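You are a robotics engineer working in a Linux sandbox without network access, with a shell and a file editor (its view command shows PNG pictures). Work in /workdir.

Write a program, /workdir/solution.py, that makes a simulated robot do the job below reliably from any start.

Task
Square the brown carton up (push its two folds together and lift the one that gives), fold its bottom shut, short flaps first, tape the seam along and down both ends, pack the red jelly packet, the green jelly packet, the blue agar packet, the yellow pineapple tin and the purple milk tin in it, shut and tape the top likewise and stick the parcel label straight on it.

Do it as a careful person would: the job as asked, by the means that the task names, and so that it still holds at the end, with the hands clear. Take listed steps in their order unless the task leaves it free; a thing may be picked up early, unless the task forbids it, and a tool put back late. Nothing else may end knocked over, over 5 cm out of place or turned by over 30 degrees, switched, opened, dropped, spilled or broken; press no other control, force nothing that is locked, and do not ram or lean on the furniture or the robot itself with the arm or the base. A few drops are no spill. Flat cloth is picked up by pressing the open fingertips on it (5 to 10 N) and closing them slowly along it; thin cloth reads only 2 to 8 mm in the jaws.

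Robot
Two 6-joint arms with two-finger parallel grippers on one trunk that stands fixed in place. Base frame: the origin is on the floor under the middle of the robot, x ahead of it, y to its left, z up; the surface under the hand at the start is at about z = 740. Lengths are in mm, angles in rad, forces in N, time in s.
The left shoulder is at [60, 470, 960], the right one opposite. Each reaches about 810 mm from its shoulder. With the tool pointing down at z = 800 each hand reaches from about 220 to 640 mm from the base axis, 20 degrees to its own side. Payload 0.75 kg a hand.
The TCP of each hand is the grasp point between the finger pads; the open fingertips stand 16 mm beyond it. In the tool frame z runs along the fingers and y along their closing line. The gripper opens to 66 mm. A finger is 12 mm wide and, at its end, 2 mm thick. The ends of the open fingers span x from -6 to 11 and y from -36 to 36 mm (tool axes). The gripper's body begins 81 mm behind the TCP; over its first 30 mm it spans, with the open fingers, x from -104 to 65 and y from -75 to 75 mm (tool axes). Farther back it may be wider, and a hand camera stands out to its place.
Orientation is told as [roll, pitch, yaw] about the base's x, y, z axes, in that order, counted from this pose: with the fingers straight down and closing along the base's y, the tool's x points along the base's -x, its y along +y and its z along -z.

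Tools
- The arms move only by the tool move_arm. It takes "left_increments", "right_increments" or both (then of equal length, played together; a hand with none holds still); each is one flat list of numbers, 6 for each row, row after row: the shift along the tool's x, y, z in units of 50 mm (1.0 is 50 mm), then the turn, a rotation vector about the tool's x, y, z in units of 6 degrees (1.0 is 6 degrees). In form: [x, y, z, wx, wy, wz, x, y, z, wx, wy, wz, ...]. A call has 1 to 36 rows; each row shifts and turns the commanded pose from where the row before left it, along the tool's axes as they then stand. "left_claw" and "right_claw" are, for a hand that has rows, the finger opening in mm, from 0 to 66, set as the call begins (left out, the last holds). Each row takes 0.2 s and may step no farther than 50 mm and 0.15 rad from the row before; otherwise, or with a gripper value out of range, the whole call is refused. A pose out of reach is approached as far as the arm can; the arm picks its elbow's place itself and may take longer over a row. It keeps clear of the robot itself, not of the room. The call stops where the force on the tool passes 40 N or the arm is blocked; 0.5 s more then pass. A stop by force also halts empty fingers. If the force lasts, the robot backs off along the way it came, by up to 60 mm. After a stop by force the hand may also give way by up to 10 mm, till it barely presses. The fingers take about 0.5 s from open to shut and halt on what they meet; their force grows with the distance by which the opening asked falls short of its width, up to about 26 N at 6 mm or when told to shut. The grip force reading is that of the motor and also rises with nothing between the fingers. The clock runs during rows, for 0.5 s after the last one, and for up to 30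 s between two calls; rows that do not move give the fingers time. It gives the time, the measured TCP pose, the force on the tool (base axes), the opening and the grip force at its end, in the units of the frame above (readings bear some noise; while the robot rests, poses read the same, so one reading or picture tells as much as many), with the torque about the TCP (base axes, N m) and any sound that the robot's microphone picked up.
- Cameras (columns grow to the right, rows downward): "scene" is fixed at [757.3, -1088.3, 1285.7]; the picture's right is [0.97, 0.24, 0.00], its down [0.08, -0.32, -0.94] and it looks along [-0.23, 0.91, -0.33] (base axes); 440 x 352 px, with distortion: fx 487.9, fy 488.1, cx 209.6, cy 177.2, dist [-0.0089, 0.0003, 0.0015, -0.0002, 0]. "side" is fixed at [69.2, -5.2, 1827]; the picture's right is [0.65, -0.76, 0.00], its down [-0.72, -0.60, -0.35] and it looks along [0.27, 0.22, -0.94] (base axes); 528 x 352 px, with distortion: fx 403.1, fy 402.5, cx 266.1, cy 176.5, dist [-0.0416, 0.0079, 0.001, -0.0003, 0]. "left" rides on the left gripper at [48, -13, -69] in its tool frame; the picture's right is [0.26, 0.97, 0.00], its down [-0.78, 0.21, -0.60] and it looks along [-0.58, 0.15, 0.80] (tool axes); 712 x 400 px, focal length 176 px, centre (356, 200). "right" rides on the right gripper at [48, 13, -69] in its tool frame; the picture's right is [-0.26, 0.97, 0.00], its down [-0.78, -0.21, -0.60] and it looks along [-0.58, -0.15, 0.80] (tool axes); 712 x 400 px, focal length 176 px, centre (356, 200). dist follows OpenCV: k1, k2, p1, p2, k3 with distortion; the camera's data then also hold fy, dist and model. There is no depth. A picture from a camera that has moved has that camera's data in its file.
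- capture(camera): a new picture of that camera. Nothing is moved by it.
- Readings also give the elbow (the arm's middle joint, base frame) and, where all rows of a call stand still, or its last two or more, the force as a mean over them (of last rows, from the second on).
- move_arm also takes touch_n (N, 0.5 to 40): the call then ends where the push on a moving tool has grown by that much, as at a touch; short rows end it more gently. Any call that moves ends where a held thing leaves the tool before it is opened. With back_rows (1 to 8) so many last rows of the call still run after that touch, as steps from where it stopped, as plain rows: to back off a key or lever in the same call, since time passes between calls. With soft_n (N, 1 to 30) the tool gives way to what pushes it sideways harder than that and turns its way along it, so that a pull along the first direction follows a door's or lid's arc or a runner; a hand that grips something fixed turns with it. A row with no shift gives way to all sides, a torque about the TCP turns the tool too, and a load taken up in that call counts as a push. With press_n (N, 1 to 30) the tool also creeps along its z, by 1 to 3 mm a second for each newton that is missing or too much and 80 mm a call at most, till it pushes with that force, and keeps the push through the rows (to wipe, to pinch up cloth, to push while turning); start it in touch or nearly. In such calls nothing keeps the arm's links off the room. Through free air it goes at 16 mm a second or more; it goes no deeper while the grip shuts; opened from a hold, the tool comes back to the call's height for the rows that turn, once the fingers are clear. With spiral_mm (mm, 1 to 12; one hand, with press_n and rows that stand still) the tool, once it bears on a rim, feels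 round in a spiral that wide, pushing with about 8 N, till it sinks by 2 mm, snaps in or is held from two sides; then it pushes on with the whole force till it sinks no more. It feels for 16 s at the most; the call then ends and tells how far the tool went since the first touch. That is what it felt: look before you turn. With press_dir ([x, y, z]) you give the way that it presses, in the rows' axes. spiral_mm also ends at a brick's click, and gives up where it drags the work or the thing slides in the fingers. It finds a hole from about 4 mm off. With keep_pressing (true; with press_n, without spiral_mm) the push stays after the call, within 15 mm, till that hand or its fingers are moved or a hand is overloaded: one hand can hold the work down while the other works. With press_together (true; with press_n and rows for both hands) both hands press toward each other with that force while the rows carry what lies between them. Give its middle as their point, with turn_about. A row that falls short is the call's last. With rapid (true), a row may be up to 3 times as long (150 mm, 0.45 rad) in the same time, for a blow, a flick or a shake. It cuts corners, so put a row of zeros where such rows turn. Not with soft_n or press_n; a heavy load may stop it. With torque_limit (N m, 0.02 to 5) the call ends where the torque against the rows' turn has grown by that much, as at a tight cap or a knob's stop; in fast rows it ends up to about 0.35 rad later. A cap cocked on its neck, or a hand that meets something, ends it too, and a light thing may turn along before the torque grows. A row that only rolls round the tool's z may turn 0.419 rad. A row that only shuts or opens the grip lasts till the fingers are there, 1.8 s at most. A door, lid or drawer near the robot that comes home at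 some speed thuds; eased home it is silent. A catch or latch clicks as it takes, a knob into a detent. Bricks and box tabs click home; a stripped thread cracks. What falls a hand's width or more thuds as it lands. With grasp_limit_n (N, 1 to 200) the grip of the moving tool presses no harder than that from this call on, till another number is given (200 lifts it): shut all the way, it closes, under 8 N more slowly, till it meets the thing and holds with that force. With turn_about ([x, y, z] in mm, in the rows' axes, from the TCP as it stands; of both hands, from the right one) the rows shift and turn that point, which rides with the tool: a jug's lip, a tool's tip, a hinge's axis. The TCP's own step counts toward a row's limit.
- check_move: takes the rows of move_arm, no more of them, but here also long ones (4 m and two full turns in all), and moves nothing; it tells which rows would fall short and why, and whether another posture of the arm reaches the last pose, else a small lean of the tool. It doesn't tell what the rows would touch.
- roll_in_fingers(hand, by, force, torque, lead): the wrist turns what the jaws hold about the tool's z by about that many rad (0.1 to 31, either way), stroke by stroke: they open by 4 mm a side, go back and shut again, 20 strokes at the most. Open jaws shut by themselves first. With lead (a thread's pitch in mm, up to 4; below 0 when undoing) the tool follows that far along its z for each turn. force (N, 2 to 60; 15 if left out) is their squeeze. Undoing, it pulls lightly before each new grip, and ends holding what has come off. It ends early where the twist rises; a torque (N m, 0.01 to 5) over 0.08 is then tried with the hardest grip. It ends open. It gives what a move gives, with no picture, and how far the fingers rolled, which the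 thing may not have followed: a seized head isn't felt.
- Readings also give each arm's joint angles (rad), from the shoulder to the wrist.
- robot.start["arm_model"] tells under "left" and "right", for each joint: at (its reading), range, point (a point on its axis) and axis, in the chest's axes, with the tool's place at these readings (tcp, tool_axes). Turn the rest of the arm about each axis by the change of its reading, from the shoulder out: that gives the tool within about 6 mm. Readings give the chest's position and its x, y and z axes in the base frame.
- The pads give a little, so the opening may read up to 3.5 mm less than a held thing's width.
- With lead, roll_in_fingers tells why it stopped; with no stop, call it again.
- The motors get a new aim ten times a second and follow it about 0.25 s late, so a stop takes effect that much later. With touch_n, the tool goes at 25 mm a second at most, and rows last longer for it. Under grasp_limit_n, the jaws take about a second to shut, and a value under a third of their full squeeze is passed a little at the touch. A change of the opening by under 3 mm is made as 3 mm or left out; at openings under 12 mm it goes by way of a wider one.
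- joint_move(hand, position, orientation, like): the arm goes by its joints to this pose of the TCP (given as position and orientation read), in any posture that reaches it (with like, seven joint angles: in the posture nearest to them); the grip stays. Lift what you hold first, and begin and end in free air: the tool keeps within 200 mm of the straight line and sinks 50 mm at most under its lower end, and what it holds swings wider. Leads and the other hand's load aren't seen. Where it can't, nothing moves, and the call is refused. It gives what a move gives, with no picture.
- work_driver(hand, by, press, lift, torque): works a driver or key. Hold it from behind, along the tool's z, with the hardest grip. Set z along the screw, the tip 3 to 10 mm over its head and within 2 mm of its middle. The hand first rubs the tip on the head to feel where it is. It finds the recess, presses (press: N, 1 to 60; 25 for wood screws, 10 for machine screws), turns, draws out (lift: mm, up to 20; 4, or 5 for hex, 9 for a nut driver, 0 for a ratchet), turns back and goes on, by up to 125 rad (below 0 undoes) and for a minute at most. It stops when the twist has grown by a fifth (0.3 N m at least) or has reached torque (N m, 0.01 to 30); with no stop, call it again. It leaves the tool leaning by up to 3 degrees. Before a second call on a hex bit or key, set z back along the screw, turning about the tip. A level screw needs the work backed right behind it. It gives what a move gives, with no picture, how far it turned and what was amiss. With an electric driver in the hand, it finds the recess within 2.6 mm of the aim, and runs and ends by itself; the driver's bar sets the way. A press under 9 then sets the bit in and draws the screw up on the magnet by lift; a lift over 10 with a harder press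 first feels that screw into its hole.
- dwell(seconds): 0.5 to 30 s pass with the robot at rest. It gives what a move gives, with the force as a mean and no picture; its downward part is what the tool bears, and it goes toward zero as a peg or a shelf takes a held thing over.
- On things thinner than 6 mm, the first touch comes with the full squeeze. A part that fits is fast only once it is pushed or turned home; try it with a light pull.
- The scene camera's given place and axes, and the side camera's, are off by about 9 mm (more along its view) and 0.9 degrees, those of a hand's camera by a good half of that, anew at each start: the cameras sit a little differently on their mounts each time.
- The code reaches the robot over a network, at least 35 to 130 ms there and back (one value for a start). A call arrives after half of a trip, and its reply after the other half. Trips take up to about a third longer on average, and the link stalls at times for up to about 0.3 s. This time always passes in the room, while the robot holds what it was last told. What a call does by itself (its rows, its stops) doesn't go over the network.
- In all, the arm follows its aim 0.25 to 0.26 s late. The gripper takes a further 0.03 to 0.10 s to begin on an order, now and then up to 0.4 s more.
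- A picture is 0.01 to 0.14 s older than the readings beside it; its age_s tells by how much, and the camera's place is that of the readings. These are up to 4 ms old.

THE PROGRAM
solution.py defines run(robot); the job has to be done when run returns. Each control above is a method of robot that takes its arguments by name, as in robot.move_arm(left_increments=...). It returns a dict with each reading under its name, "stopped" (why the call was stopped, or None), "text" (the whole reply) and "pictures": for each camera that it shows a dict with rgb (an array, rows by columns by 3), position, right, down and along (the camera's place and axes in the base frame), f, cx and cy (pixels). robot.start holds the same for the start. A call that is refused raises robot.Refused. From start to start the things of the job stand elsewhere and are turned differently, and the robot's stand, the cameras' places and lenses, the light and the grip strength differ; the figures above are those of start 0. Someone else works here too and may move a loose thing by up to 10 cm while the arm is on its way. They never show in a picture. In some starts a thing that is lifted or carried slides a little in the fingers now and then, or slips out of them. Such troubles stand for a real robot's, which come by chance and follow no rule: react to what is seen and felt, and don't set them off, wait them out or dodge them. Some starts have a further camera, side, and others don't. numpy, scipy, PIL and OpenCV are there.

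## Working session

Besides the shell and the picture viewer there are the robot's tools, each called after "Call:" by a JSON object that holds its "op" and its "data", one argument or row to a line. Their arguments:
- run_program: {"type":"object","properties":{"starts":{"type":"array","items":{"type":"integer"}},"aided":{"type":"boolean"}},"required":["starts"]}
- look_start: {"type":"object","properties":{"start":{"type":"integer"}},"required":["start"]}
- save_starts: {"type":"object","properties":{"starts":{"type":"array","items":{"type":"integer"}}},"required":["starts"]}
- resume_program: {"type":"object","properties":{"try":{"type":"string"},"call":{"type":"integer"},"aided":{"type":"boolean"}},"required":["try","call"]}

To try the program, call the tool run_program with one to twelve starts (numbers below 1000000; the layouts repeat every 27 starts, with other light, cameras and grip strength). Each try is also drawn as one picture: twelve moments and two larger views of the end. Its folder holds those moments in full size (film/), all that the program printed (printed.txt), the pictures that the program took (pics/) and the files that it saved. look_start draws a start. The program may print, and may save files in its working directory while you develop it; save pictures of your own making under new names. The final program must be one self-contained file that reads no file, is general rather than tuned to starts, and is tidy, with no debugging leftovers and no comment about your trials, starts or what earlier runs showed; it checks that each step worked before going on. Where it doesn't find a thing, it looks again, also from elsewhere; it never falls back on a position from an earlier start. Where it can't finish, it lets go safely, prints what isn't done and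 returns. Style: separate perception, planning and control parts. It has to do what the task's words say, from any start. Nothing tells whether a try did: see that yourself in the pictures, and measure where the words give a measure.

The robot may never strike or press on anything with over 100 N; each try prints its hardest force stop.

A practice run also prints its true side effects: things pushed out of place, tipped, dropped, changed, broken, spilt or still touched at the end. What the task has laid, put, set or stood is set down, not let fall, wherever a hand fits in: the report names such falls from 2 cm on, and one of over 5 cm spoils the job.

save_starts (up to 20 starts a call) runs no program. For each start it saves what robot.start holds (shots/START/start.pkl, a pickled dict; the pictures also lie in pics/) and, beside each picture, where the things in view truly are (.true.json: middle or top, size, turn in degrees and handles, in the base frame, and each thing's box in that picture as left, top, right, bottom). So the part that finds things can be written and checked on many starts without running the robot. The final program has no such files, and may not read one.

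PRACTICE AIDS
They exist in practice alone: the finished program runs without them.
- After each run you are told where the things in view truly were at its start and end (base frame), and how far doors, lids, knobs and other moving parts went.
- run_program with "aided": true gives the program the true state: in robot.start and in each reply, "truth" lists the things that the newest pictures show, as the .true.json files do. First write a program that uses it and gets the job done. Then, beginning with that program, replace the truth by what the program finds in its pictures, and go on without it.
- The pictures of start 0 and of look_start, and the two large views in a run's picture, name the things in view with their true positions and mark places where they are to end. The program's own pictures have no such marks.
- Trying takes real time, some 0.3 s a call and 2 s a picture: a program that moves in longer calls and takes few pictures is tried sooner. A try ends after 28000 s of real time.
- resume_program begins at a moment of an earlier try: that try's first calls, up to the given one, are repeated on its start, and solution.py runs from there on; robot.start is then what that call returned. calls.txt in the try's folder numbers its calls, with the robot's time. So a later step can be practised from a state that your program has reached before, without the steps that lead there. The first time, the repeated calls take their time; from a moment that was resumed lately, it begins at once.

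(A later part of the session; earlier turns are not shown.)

View /workdir/view/m.png

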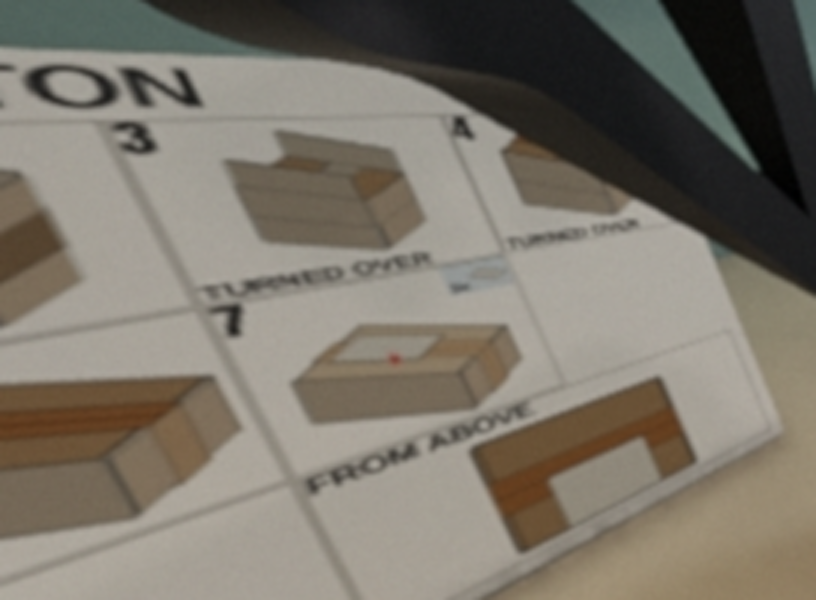

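Call:
{"op": "run_program", "data": {
  "starts": [100,106,112,122,117,128],
  "aided": true
}}

```text
start 100: the program ran to its end; ended at 490 s after 214 calls; force stops 3, the hardest at 59 N; side effects: none; picture: runs/096_start100/film.png
truly, at the start (base frame, mm): brown carton middle [451.0, 76.0, 742.0], turned -104.0 degrees; red jelly packet middle [333.0, 326.0, 755.0], turned -85.0 degrees; brown carton inside top [412.0, 86.0, 818.0], turned -104.0 degrees; green jelly packet middle [413.0, 301.0, 755.0], turned -93.0 degrees; blue agar packet middle [392.0, 436.0, 752.0], turned -84.0 degrees; yellow pineapple tin middle [299.0, 446.0, 758.0], turned -85.0 degrees; purple milk tin middle [395.0, -381.0, 757.0], turned -87.0 degrees; parcel label middle [514.0, 364.0, 815.0], turned -79.0 degrees; brown carton back bottom flap middle [334.0, -49.0, 751.0], turned to 0.0 degrees (shut 90.0, open 0.0); brown carton right bottom flap middle [330.0, -79.0, 744.0], turned to -0.0 degrees (shut 90.0, open 0.0); label feeder middle [539.0, 369.0, 777.0], turned -79.0 degrees; brown carton front bottom flap middle [369.0, 96.0, 742.0], turned to 0.0 degrees (shut 90.0, open 0.0); brown carton back wall middle [415.0, -69.0, 751.0], turned to 178.0 degrees (shut 90.0, open 0.0); brown carton left bottom flap middle [380.0, 125.0, 748.0], turned to 0.0 degrees (shut 90.0, open 0.0); brown carton right wall middle [408.0, -99.0, 744.0], turned to 2.0 degrees (shut 90.0, open 0.0); brown carton left wall middle [458.0, 106.0, 748.0], turned to 2.0 degrees (shut 90.0, open 0.0)
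truly, at the end (base frame, mm): brown carton middle [470.0, 67.0, 787.0], turned -50.0 degrees; red jelly packet middle [478.0, -9.0, 762.0], turned -49.0 degrees; brown carton inside top [411.0, 17.0, 748.0], turned -50.0 degrees; green jelly packet middle [413.0, 301.0, 755.0], turned -93.0 degrees; blue agar packet middle [392.0, 436.0, 752.0], turned -84.0 degrees; yellow pineapple tin middle [299.0, 446.0, 758.0], turned -85.0 degrees; purple milk tin middle [380.0, -385.0, 757.0], turned -97.0 degrees; parcel label middle [514.0, 364.0, 815.0], turned -79.0 degrees; brown carton left top flap middle [328.0, 113.0, 860.0], turned to -36.8 degrees (shut 90.0, open 0.0); label feeder middle [539.0, 369.0, 777.0], turned -79.0 degrees; brown carton front top flap middle [487.0, 82.0, 863.0], turned to -37.2 degrees (shut 90.0, open 0.0); brown carton left wall middle [344.0, 96.0, 787.0], turned to 87.4 degrees (shut 90.0, open 0.0); red tape gun middle [488.0, -498.0, 767.0], turned -179.0 degrees; brown carton left bottom flap middle [370.0, 68.0, 746.0], turned to 90.0 degrees (shut 90.0, open 0.0); brown carton right top flap middle [499.0, -84.0, 859.0], turned to -38.8 degrees (shut 90.0, open 0.0); brown carton front bottom flap middle [441.0, 42.0, 742.0], turned to 90.3 degrees (shut 90.0, open 0.0)
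truly, parts that move: brown carton back bottom flap turns from 90 (shut) to 0 (open) degrees: 0 at the start, -1.5 to 90.5 on the way, 90.3 at the end; brown carton right bottom flap turns from 90 (shut) to 0 (open) degrees: -0 at the start, -1 to 172 on the way, 90 at the end; brown carton front bottom flap turns from 90 (shut) to 0 (open) degrees: 0 at the start, -1.4 to 90.4 on the way, 90.3 at the end; brown carton back wall turns from 90 (shut) to 0 (open) degrees: 178 at the start, 45 to 178 on the way, 92.6 at the end; brown carton left bottom flap turns from 90 (shut) to 0 (open) degrees: 0 at the start, -1 to 172 on the way, 90 at the end; brown carton right wall turns from 90 (shut) to 0 (open) degrees: 2 at the start, 2 to 135 on the way, 87.4 at the end; brown carton left wall turns from 90 (shut) to 0 (open) degrees: 2 at the start, 2 to 135 on the way, 87.4 at the end; brown carton right top flap turns from 90 (shut) to 0 (open) degrees: -0 at the start, -76.8 to -0 on the way, -38.8 at the end
survey 36; park_gun 50; square 76; stand_up 89; fold_bottom 108; tape1 146; turn_box 168; TROUBLE fill Trouble('the green jelly packet cannot be packed')

start 106: the program ran to its end; ended at 593 s after 265 calls; force stops 1, the hardest at 40 N; side effects: pc carton right top is still touched; pc carton front top is still touched; picture: runs/096_start106/film.png
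truly, at the start (base frame, mm): brown carton middle [473.0, -40.0, 742.0], turned -86.0 degrees; red jelly packet middle [308.0, 233.0, 755.0], turned -90.0 degrees; brown carton inside top [434.0, -43.0, 818.0], turned -86.0 degrees; green jelly packet middle [408.0, 226.0, 755.0], turned -99.0 degrees; blue agar packet middle [388.0, 338.0, 752.0], turned -81.0 degrees; yellow pineapple tin middle [314.0, 325.0, 758.0], turned -75.0 degrees; purple milk tin middle [371.0, -487.0, 757.0], turned -74.0 degrees; parcel label middle [558.0, 215.0, 815.0], turned -97.0 degrees; brown carton back bottom flap middle [401.0, -196.0, 751.0], turned to 0.0 degrees (shut 90.0, open 0.0); brown carton front bottom flap middle [390.0, -46.0, 742.0], turned to 0.0 degrees (shut 90.0, open 0.0); brown carton left bottom flap middle [392.0, -16.0, 748.0], turned to 0.0 degrees (shut 90.0, open 0.0); brown carton right bottom flap middle [407.0, -226.0, 744.0], turned to -0.0 degrees (shut 90.0, open 0.0); brown carton back wall middle [484.0, -190.0, 751.0], turned to 178.0 degrees (shut 90.0, open 0.0); brown carton left wall middle [471.0, -10.0, 748.0], turned to 2.0 degrees (shut 90.0, open 0.0); label feeder middle [584.0, 212.0, 777.0], turned -97.0 degrees; brown carton left top flap middle [551.0, -4.0, 748.0], turned to 0.0 degrees (shut 90.0, open 0.0)
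truly, at the end (base frame, mm): brown carton middle [461.0, 65.0, 787.0], turned -50.0 degrees; red jelly packet middle [472.0, -11.0, 762.0], turned -51.0 degrees; brown carton inside top [402.0, 16.0, 748.0], turned -50.0 degrees; green jelly packet middle [415.0, -54.0, 762.0], turned -51.0 degrees; blue agar packet middle [342.0, 42.0, 759.0], turned -49.0 degrees; yellow pineapple tin middle [388.0, 79.0, 765.0], turned -46.0 degrees; purple milk tin middle [409.0, 35.0, 768.0], turned -129.0 degrees; parcel label middle [558.0, 215.0, 815.0], turned -97.0 degrees; brown carton front top flap middle [431.0, 41.0, 833.0], turned to 90.0 degrees (shut 90.0, open 0.0); brown carton back top flap middle [327.0, -54.0, 861.0], turned to -42.1 degrees (shut 90.0, open 0.0); brown carton back wall middle [347.0, -38.0, 787.0], turned to 92.6 degrees (shut 90.0, open 0.0); brown carton left top flap middle [361.0, 67.0, 829.0], turned to 89.7 degrees (shut 90.0, open 0.0); brown carton right top flap middle [446.0, -40.0, 828.0], turned to 91.2 degrees (shut 90.0, open 0.0); brown carton back bottom flap middle [376.0, -14.0, 742.0], turned to 90.0 degrees (shut 90.0, open 0.0); brown carton front bottom flap middle [431.0, 41.0, 742.0], turned to 90.1 degrees (shut 90.0, open 0.0); brown carton left wall middle [335.0, 96.0, 787.0], turned to 87.4 degrees (shut 90.0, open 0.0)
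truly, parts that move: brown carton back bottom flap turns from 90 (shut) to 0 (open) degrees: 0 at the start, -1 to 90.5 on the way, 90 at the end; brown carton front bottom flap turns from 90 (shut) to 0 (open) degrees: 0 at the start, -1.4 to 90.5 on the way, 90.1 at the end; brown carton left bottom flap turns from 90 (shut) to 0 (open) degrees: 0 at the start, -1.2 to 172 on the way, 89.9 at the end; brown carton right bottom flap turns from 90 (shut) to 0 (open) degrees: -0 at the start, -1.1 to 172 on the way, 89.9 at the end; brown carton back wall turns from 90 (shut) to 0 (open) degrees: 178 at the start, 45 to 178 on the way, 92.6 at the end; brown carton left wall turns from 90 (shut) to 0 (open) degrees: 2 at the start, 2 to 135 on the way, 87.4 at the end; brown carton left top flap turns from 90 (shut) to 0 (open) degrees: 0 at the start, -74.1 to 115.7 on the way, 89.7 at the end; brown carton back top flap turns from 90 (shut) to 0 (open) degrees: 0 at the start, -82.3 to 1.6 on the way, -42.1 at the end
survey 36; park_gun 50; square 76; stand_up 89; fold_bottom 108; tape1 146; turn_box 168; fill 252; TROUBLE fold_top Stopped('stopped in row 6 (right hand): the force on the tool passed its limit at 40 N (the readings are from after the stop); the commanded pose is now the measured one')

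start 112: the program ran to its end; ended at 785 s after 319 calls; force stops 0; side effects: none; picture: runs/096_start112/film.png
truly, at the start (base frame, mm): brown carton middle [482.0, -19.0, 742.0], turned -80.0 degrees; red jelly packet middle [306.0, 181.0, 755.0], turned -79.0 degrees; brown carton inside top [443.0, -26.0, 818.0], turned -80.0 degrees; green jelly packet middle [397.0, 225.0, 755.0], turned -103.0 degrees; blue agar packet middle [428.0, 332.0, 752.0], turned -68.0 degrees; yellow pineapple tin middle [312.0, 337.0, 758.0], turned -91.0 degrees; purple milk tin middle [370.0, -501.0, 757.0], turned -76.0 degrees; parcel label middle [577.0, 294.0, 815.0], turned -110.0 degrees; label feeder middle [602.0, 286.0, 777.0], turned -110.0 degrees; brown carton left bottom flap middle [398.0, -3.0, 748.0], turned to 0.0 degrees (shut 90.0, open 0.0); brown carton front bottom flap middle [399.0, -33.0, 742.0], turned to 0.0 degrees (shut 90.0, open 0.0); brown carton back bottom flap middle [424.0, -181.0, 751.0], turned to 0.0 degrees (shut 90.0, open 0.0); brown carton left wall middle [477.0, 11.0, 748.0], turned to 2.0 degrees (shut 90.0, open 0.0); brown carton right bottom flap middle [433.0, -210.0, 744.0], turned to -0.0 degrees (shut 90.0, open 0.0); brown carton back wall middle [507.0, -167.0, 751.0], turned to 178.0 degrees (shut 90.0, open 0.0); brown carton left top flap middle [556.0, 24.0, 748.0], turned to 0.0 degrees (shut 90.0, open 0.0)
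truly, at the end (base frame, mm): brown carton middle [459.0, 74.0, 787.0], turned -52.0 degrees; red jelly packet middle [461.0, 1.0, 762.0], turned -50.0 degrees; green jelly packet middle [406.0, -41.0, 762.0], turned -51.0 degrees; blue agar packet middle [334.0, 54.0, 759.0], turned -51.0 degrees; yellow pineapple tin middle [382.0, 91.0, 765.0], turned -62.0 degrees; purple milk tin middle [403.0, 46.0, 769.0], turned -128.0 degrees; parcel label middle [375.0, 6.0, 835.0], turned -143.0 degrees; brown carton left top flap middle [359.0, 79.0, 829.0], turned to 90.0 degrees (shut 90.0, open 0.0); brown carton left wall middle [335.0, 109.0, 787.0], turned to 87.4 degrees (shut 90.0, open 0.0); brown carton back top flap middle [372.0, -2.0, 833.0], turned to 90.3 degrees (shut 90.0, open 0.0); brown carton front top flap middle [429.0, 51.0, 833.0], turned to 90.3 degrees (shut 90.0, open 0.0); brown carton right top flap middle [442.0, -31.0, 829.0], turned to 90.0 degrees (shut 90.0, open 0.0); brown carton left bottom flap middle [359.0, 79.0, 745.0], turned to 89.7 degrees (shut 90.0, open 0.0); brown carton back wall middle [342.0, -25.0, 787.0], turned to 92.6 degrees (shut 90.0, open 0.0); brown carton right wall middle [466.0, -60.0, 787.0], turned to 87.4 degrees (shut 90.0, open 0.0); brown carton back bottom flap middle [372.0, -2.0, 742.0], turned to 90.0 degrees (shut 90.0, open 0.0)
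truly, parts that move: brown carton left bottom flap turns from 90 (shut) to 0 (open) degrees: 0 at the start, -0.9 to 163.9 on the way, 89.7 at the end; brown carton front bottom flap turns from 90 (shut) to 0 (open) degrees: 0 at the start, -1.4 to 90.4 on the way, 90 at the end; brown carton back bottom flap turns from 90 (shut) to 0 (open) degrees: 0 at the start, -1.4 to 90.4 on the way, 90 at the end; brown carton left wall turns from 90 (shut) to 0 (open) degrees: 2 at the start, 2 to 135 on the way, 87.4 at the end; brown carton right bottom flap turns from 90 (shut) to 0 (open) degrees: -0 at the start, -2.3 to 172 on the way, 89.7 at the end; brown carton back wall turns from 90 (shut) to 0 (open) degrees: 178 at the start, 45 to 178 on the way, 92.6 at the end; brown carton left top flap turns from 90 (shut) to 0 (open) degrees: 0 at the start, -76.1 to 117.3 on the way, 90 at the end; brown carton right top flap turns from 90 (shut) to 0 (open) degrees: -0 at the start, -79.8 to 117.8 on the way, 90 at the end
survey 36; park_gun 50; square 75; stand_up 88; fold_bottom 107; tape1 145; turn_box 167; fill 231; fold_top 250; tape2 288; return_gun 303; stick_label 319;

start 122: the program ran to its end; ended at 841 s after 338 calls; force stops 0; side effects: none; picture: runs/096_start122/film.png
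truly, at the start (base frame, mm): brown carton middle [503.0, 132.0, 742.0], turned -97.0 degrees; red jelly packet middle [356.0, 375.0, 755.0], turned -89.0 degrees; brown carton inside top [464.0, 137.0, 818.0], turned -97.0 degrees; green jelly packet middle [439.0, 334.0, 755.0], turned -95.0 degrees; blue agar packet middle [464.0, 471.0, 752.0], turned -95.0 degrees; yellow pineapple tin middle [394.0, 461.0, 758.0], turned -103.0 degrees; purple milk tin middle [453.0, -332.0, 757.0], turned -107.0 degrees; parcel label middle [626.0, 399.0, 815.0], turned -99.0 degrees; brown carton left bottom flap middle [427.0, 171.0, 748.0], turned to 0.0 degrees (shut 90.0, open 0.0); brown carton front bottom flap middle [420.0, 142.0, 742.0], turned to 0.0 degrees (shut 90.0, open 0.0); brown carton left wall middle [507.0, 162.0, 748.0], turned to 2.0 degrees (shut 90.0, open 0.0); label feeder middle [652.0, 395.0, 777.0], turned -99.0 degrees; brown carton left top flap middle [586.0, 153.0, 748.0], turned to 0.0 degrees (shut 90.0, open 0.0); brown carton front top flap middle [587.0, 122.0, 742.0], turned to 0.0 degrees (shut 90.0, open 0.0); red tape gun middle [510.0, -215.0, 769.0], turned 10.0 degrees; brown carton back bottom flap middle [403.0, -7.0, 751.0], turned to 0.0 degrees (shut 90.0, open 0.0)
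truly, at the end (base frame, mm): brown carton middle [446.0, 68.0, 787.0], turned -50.0 degrees; red jelly packet middle [455.0, -9.0, 762.0], turned -48.0 degrees; brown carton inside top [388.0, 18.0, 748.0], turned -50.0 degrees; green jelly packet middle [397.0, -51.0, 762.0], turned -49.0 degrees; blue agar packet middle [325.0, 46.0, 759.0], turned -50.0 degrees; purple milk tin middle [393.0, 37.0, 769.0], turned -126.0 degrees; parcel label middle [375.0, -5.0, 835.0], turned -138.0 degrees; brown carton left top flap middle [346.0, 69.0, 829.0], turned to 89.9 degrees (shut 90.0, open 0.0); brown carton back top flap middle [362.0, -12.0, 833.0], turned to 90.2 degrees (shut 90.0, open 0.0); brown carton left wall middle [320.0, 97.0, 787.0], turned to 87.4 degrees (shut 90.0, open 0.0); brown carton front top flap middle [417.0, 43.0, 833.0], turned to 90.2 degrees (shut 90.0, open 0.0); brown carton right top flap middle [433.0, -38.0, 829.0], turned to 89.9 degrees (shut 90.0, open 0.0); brown carton back wall middle [333.0, -37.0, 787.0], turned to 92.6 degrees (shut 90.0, open 0.0); brown carton left bottom flap middle [346.0, 69.0, 745.0], turned to 89.7 degrees (shut 90.0, open 0.0); brown carton right wall middle [459.0, -66.0, 787.0], turned to 87.4 degrees (shut 90.0, open 0.0); brown carton back bottom flap middle [362.0, -12.0, 742.0], turned to 90.0 degrees (shut 90.0, open 0.0)
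truly, parts that move: brown carton left bottom flap turns from 90 (shut) to 0 (open) degrees: 0 at the start, -1.1 to 172 on the way, 89.7 at the end; brown carton front bottom flap turns from 90 (shut) to 0 (open) degrees: 0 at the start, 0 to 90.5 on the way, 90.1 at the end; brown carton left wall turns from 90 (shut) to 0 (open) degrees: 2 at the start, 2 to 135 on the way, 87.4 at the end; brown carton left top flap turns from 90 (shut) to 0 (open) degrees: 0 at the start, -72.2 to 114.2 on the way, 89.9 at the end; brown carton front top flap turns from 90 (shut) to 0 (open) degrees: 0 at the start, -72.1 to 90.5 on the way, 90.2 at the end; brown carton back bottom flap turns from 90 (shut) to 0 (open) degrees: 0 at the start, 0 to 90.5 on the way, 90 at the end; brown carton right bottom flap turns from 90 (shut) to 0 (open) degrees: -0 at the start, -1.6 to 172 on the way, 89.7 at the end; brown carton right wall turns from 90 (shut) to 0 (open) degrees: 2 at the start, 2 to 89.6 on the way, 87.4 at the end
survey 36; park_gun 50; square 92; stand_up 105; fold_bottom 124; tape1 162; turn_box 184; fill 250; fold_top 269; tape2 307; return_gun 322; stick_label 338;

start 117: the program ran to its end; ended at 601 s after 258 calls; force stops 1, the hardest at 40 N; side effects: pc carton front top is still touched; picture: runs/096_start117/film.png
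truly, at the start (base frame, mm): brown carton middle [444.0, 38.0, 742.0], turned -95.0 degrees; red jelly packet middle [331.0, 286.0, 755.0], turned -94.0 degrees; brown carton inside top [404.0, 41.0, 818.0], turned -95.0 degrees; green jelly packet middle [411.0, 271.0, 755.0], turned -94.0 degrees; blue agar packet middle [436.0, 370.0, 752.0], turned -93.0 degrees; yellow pineapple tin middle [321.0, 373.0, 758.0], turned -80.0 degrees; purple milk tin middle [376.0, -450.0, 757.0], turned -90.0 degrees; parcel label middle [526.0, 297.0, 815.0], turned -101.0 degrees; label feeder middle [552.0, 292.0, 777.0], turned -101.0 degrees; brown carton back bottom flap middle [348.0, -105.0, 751.0], turned to 0.0 degrees (shut 90.0, open 0.0); brown carton front bottom flap middle [360.0, 44.0, 742.0], turned to 0.0 degrees (shut 90.0, open 0.0); brown carton left bottom flap middle [367.0, 74.0, 748.0], turned to 0.0 degrees (shut 90.0, open 0.0); brown carton right bottom flap middle [350.0, -135.0, 744.0], turned to -0.0 degrees (shut 90.0, open 0.0); brown carton back wall middle [432.0, -112.0, 751.0], turned to 178.0 degrees (shut 90.0, open 0.0); brown carton left wall middle [446.0, 68.0, 748.0], turned to 2.0 degrees (shut 90.0, open 0.0); brown carton right wall middle [430.0, -142.0, 744.0], turned to 2.0 degrees (shut 90.0, open 0.0)
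truly, at the end (base frame, mm): brown carton middle [453.0, 65.0, 787.0], turned -50.0 degrees; red jelly packet middle [464.0, -9.0, 762.0], turned -50.0 degrees; brown carton inside top [394.0, 16.0, 748.0], turned -50.0 degrees; green jelly packet middle [407.0, -51.0, 762.0], turned -52.0 degrees; blue agar packet middle [332.0, 43.0, 759.0], turned -50.0 degrees; yellow pineapple tin middle [380.0, 82.0, 765.0], turned -52.0 degrees; purple milk tin middle [396.0, 32.0, 769.0], turned -128.0 degrees; parcel label middle [526.0, 297.0, 815.0], turned -101.0 degrees; brown carton front top flap middle [423.0, 41.0, 833.0], turned to 90.0 degrees (shut 90.0, open 0.0); brown carton back top flap middle [320.0, -55.0, 862.0], turned to -41.5 degrees (shut 90.0, open 0.0); brown carton back wall middle [339.0, -39.0, 787.0], turned to 92.6 degrees (shut 90.0, open 0.0); brown carton left top flap middle [353.0, 67.0, 829.0], turned to 89.7 degrees (shut 90.0, open 0.0); brown carton right top flap middle [439.0, -40.0, 829.0], turned to 89.7 degrees (shut 90.0, open 0.0); brown carton back bottom flap middle [369.0, -14.0, 742.0], turned to 90.1 degrees (shut 90.0, open 0.0); brown carton front bottom flap middle [423.0, 41.0, 742.0], turned to 90.2 degrees (shut 90.0, open 0.0); brown carton left wall middle [327.0, 95.0, 787.0], turned to 87.4 degrees (shut 90.0, open 0.0)
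truly, parts that move: brown carton back bottom flap turns from 90 (shut) to 0 (open) degrees: 0 at the start, -1.3 to 90.6 on the way, 90.1 at the end; brown carton front bottom flap turns from 90 (shut) to 0 (open) degrees: 0 at the start, -1.4 to 90.6 on the way, 90.2 at the end; brown carton left bottom flap turns from 90 (shut) to 0 (open) degrees: 0 at the start, -1.1 to 172 on the way, 89.9 at the end; brown carton right bottom flap turns from 90 (shut) to 0 (open) degrees: -0 at the start, -1.9 to 172 on the way, 89.9 at the end; brown carton back wall turns from 90 (shut) to 0 (open) degrees: 178 at the start, 45 to 178 on the way, 92.6 at the end; brown carton left wall turns from 90 (shut) to 0 (open) degrees: 2 at the start, 2 to 135 on the way, 87.4 at the end; brown carton right wall turns from 90 (shut) to 0 (open) degrees: 2 at the start, 2 to 135 on the way, 87.4 at the end; brown carton back top flap turns from 90 (shut) to 0 (open) degrees: 0 at the start, -80.8 to 0 on the way, -41.5 at the end
survey 36; park_gun 50; square 76; stand_up 89; fold_bottom 108; tape1 146; turn_box 168; fill 245; TROUBLE fold_top Stopped('stopped in row 6 (right hand): the force on the tool passed its limit at 40 N (the readings are from after the stop) (hand on the other arm); the commanded pose is now the measured one')

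start 128: the program ran to its end; ended at 624 s after 259 calls; force stops 1, the hardest at 40 N; side effects: pc carton front top is still touched; picture: runs/096_start128/film.png
truly, at the start (base frame, mm): brown carton middle [475.0, 131.0, 742.0], turned -102.0 degrees; red jelly packet middle [341.0, 387.0, 755.0], turned -102.0 degrees; brown carton inside top [437.0, 140.0, 818.0], turned -102.0 degrees; green jelly packet middle [415.0, 360.0, 755.0], turned -90.0 degrees; blue agar packet middle [426.0, 471.0, 752.0], turned -73.0 degrees; yellow pineapple tin middle [315.0, 492.0, 758.0], turned -105.0 degrees; purple milk tin middle [403.0, -343.0, 757.0], turned -108.0 degrees; parcel label middle [553.0, 422.0, 815.0], turned -100.0 degrees; label feeder middle [578.0, 418.0, 777.0], turned -100.0 degrees; red tape gun middle [460.0, -215.0, 769.0], turned 10.0 degrees; brown carton left bottom flap middle [404.0, 178.0, 748.0], turned to 0.0 degrees (shut 90.0, open 0.0)
truly, at the end (base frame, mm): brown carton middle [466.0, 76.0, 787.0], turned -49.0 degrees; red jelly packet middle [472.0, 1.0, 762.0], turned -50.0 degrees; brown carton inside top [408.0, 25.0, 748.0], turned -49.0 degrees; green jelly packet middle [425.0, -44.0, 762.0], turned -49.0 degrees; blue agar packet middle [348.0, 52.0, 759.0], turned -48.0 degrees; yellow pineapple tin middle [391.0, 89.0, 765.0], turned -84.0 degrees; purple milk tin middle [415.0, 42.0, 768.0], turned -121.0 degrees; parcel label middle [553.0, 422.0, 815.0], turned -100.0 degrees; brown carton front top flap middle [437.0, 51.0, 833.0], turned to 90.0 degrees (shut 90.0, open 0.0); brown carton back top flap middle [335.0, -47.0, 862.0], turned to -41.3 degrees (shut 90.0, open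 0.0); brown carton back wall middle [354.0, -30.0, 787.0], turned to 92.6 degrees (shut 90.0, open 0.0); brown carton left top flap middle [366.0, 76.0, 829.0], turned to 89.7 degrees (shut 90.0, open 0.0); brown carton right top flap middle [454.0, -30.0, 829.0], turned to 89.7 degrees (shut 90.0, open 0.0); brown carton back bottom flap middle [383.0, -5.0, 742.0], turned to 90.0 degrees (shut 90.0, open 0.0); brown carton front bottom flap middle [437.0, 51.0, 742.0], turned to 90.1 degrees (shut 90.0, open 0.0); brown carton left wall middle [340.0, 103.0, 787.0], turned to 87.4 degrees (shut 90.0, open 0.0)
truly, parts that move: brown carton left bottom flap turns from 90 (shut) to 0 (open) degrees: 0 at the start, -0.8 to 172 on the way, 89.9 at the end; brown carton left wall turns from 90 (shut) to 0 (open) degrees: 2 at the start, 2 to 135 on the way, 87.4 at the end; brown carton front bottom flap turns from 90 (shut) to 0 (open) degrees: 0 at the start, -1.3 to 90.5 on the way, 90.1 at the end; brown carton left top flap turns from 90 (shut) to 0 (open) degrees: 0 at the start, -73 to 115.2 on the way, 89.7 at the end; brown carton front top flap turns from 90 (shut) to 0 (open) degrees: 0 at the start, -72.1 to 90.5 on the way, 90 at the end; brown carton back bottom flap turns from 90 (shut) to 0 (open) degrees: 0 at the start, -1.4 to 90.5 on the way, 90 at the end; brown carton back top flap turns from 90 (shut) to 0 (open) degrees: 0 at the start, -81 to 1.8 on the way, -41.3 at the end; brown carton right wall turns from 90 (shut) to 0 (open) degrees: 2 at the start, 2 to 90.6 on the way, 87.4 at the end
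survey 36; park_gun 52; square 78; stand_up 91; fold_bottom 110; tape1 148; turn_box 170; fill 246; TROUBLE fold_top Stopped('stopped in row 6 (right hand): the force on the tool passed its limit at 40 N (the readings are from after the stop) (hand on the other arm); the commanded pose is now the measured one')
```

```bash
cd /workdir && ls prog dev runs | head -150 && wc -l prog/*
```

```text
dev:
build.sh
dry.py
dryjob.py
go.sh
harness.py
lg.sh
lib.py
survey.py
x.sh

prog:
0_base.py
1_see.py
2_plan.py
3_control.py
4_job.py

runs:
003_start0
004_start0
005_start7
006_start1
006_start7
007_start7
008_start7
009_start7
010_start7
011_start0
012_start0
013_start0
014_start0
015_start7
016_start7
017_start7
018_start7
019_start7
020_start7
021_start7
022_start7
023_start7
024_start7
025_start7
026_start7
027_start7
028_start7
029_start7
030_start7
031_start7
032_start7
033_start7
034_start7
035_start7
036_start7
037_start7
038_start7
039_start7
040_start7
041_start7
042_start7
043_start7
044_start7
045_start7
046_start7
047_start7
048_start7
049_start7
050_start7
051_start7
052_start7
053_start7
054_start7
055_start7
056_start7
057_start7
058_start7
059_start7
060_start7
061_start7
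062_start7
063_start7
064_start7
065_start7
066_start7
067_start7
068_start7
069_start7
070_start7
071_start7
072_start7
073_start7
074_start7
075_start42
075_start48
075_start56
075_start64
075_start72
075_start79
076_start42
077_start42
078_start42
079_start42
080_start42
081_start42
082_start42
083_start42
084_start42
085_start42
086_start42
087_start42
087_start56
087_start7
088_start7
089_start42
090_start42
091_start42
092_start42
093_start42
094_start42
095_start42
096_start100
096_start106
096_start112
096_start117
096_start122
096_start128
  171 prog/0_base.py
  596 prog/1_see.py
  509 prog/2_plan.py
  151 prog/3_control.py
  494 prog/4_job.py
 1921 total
```

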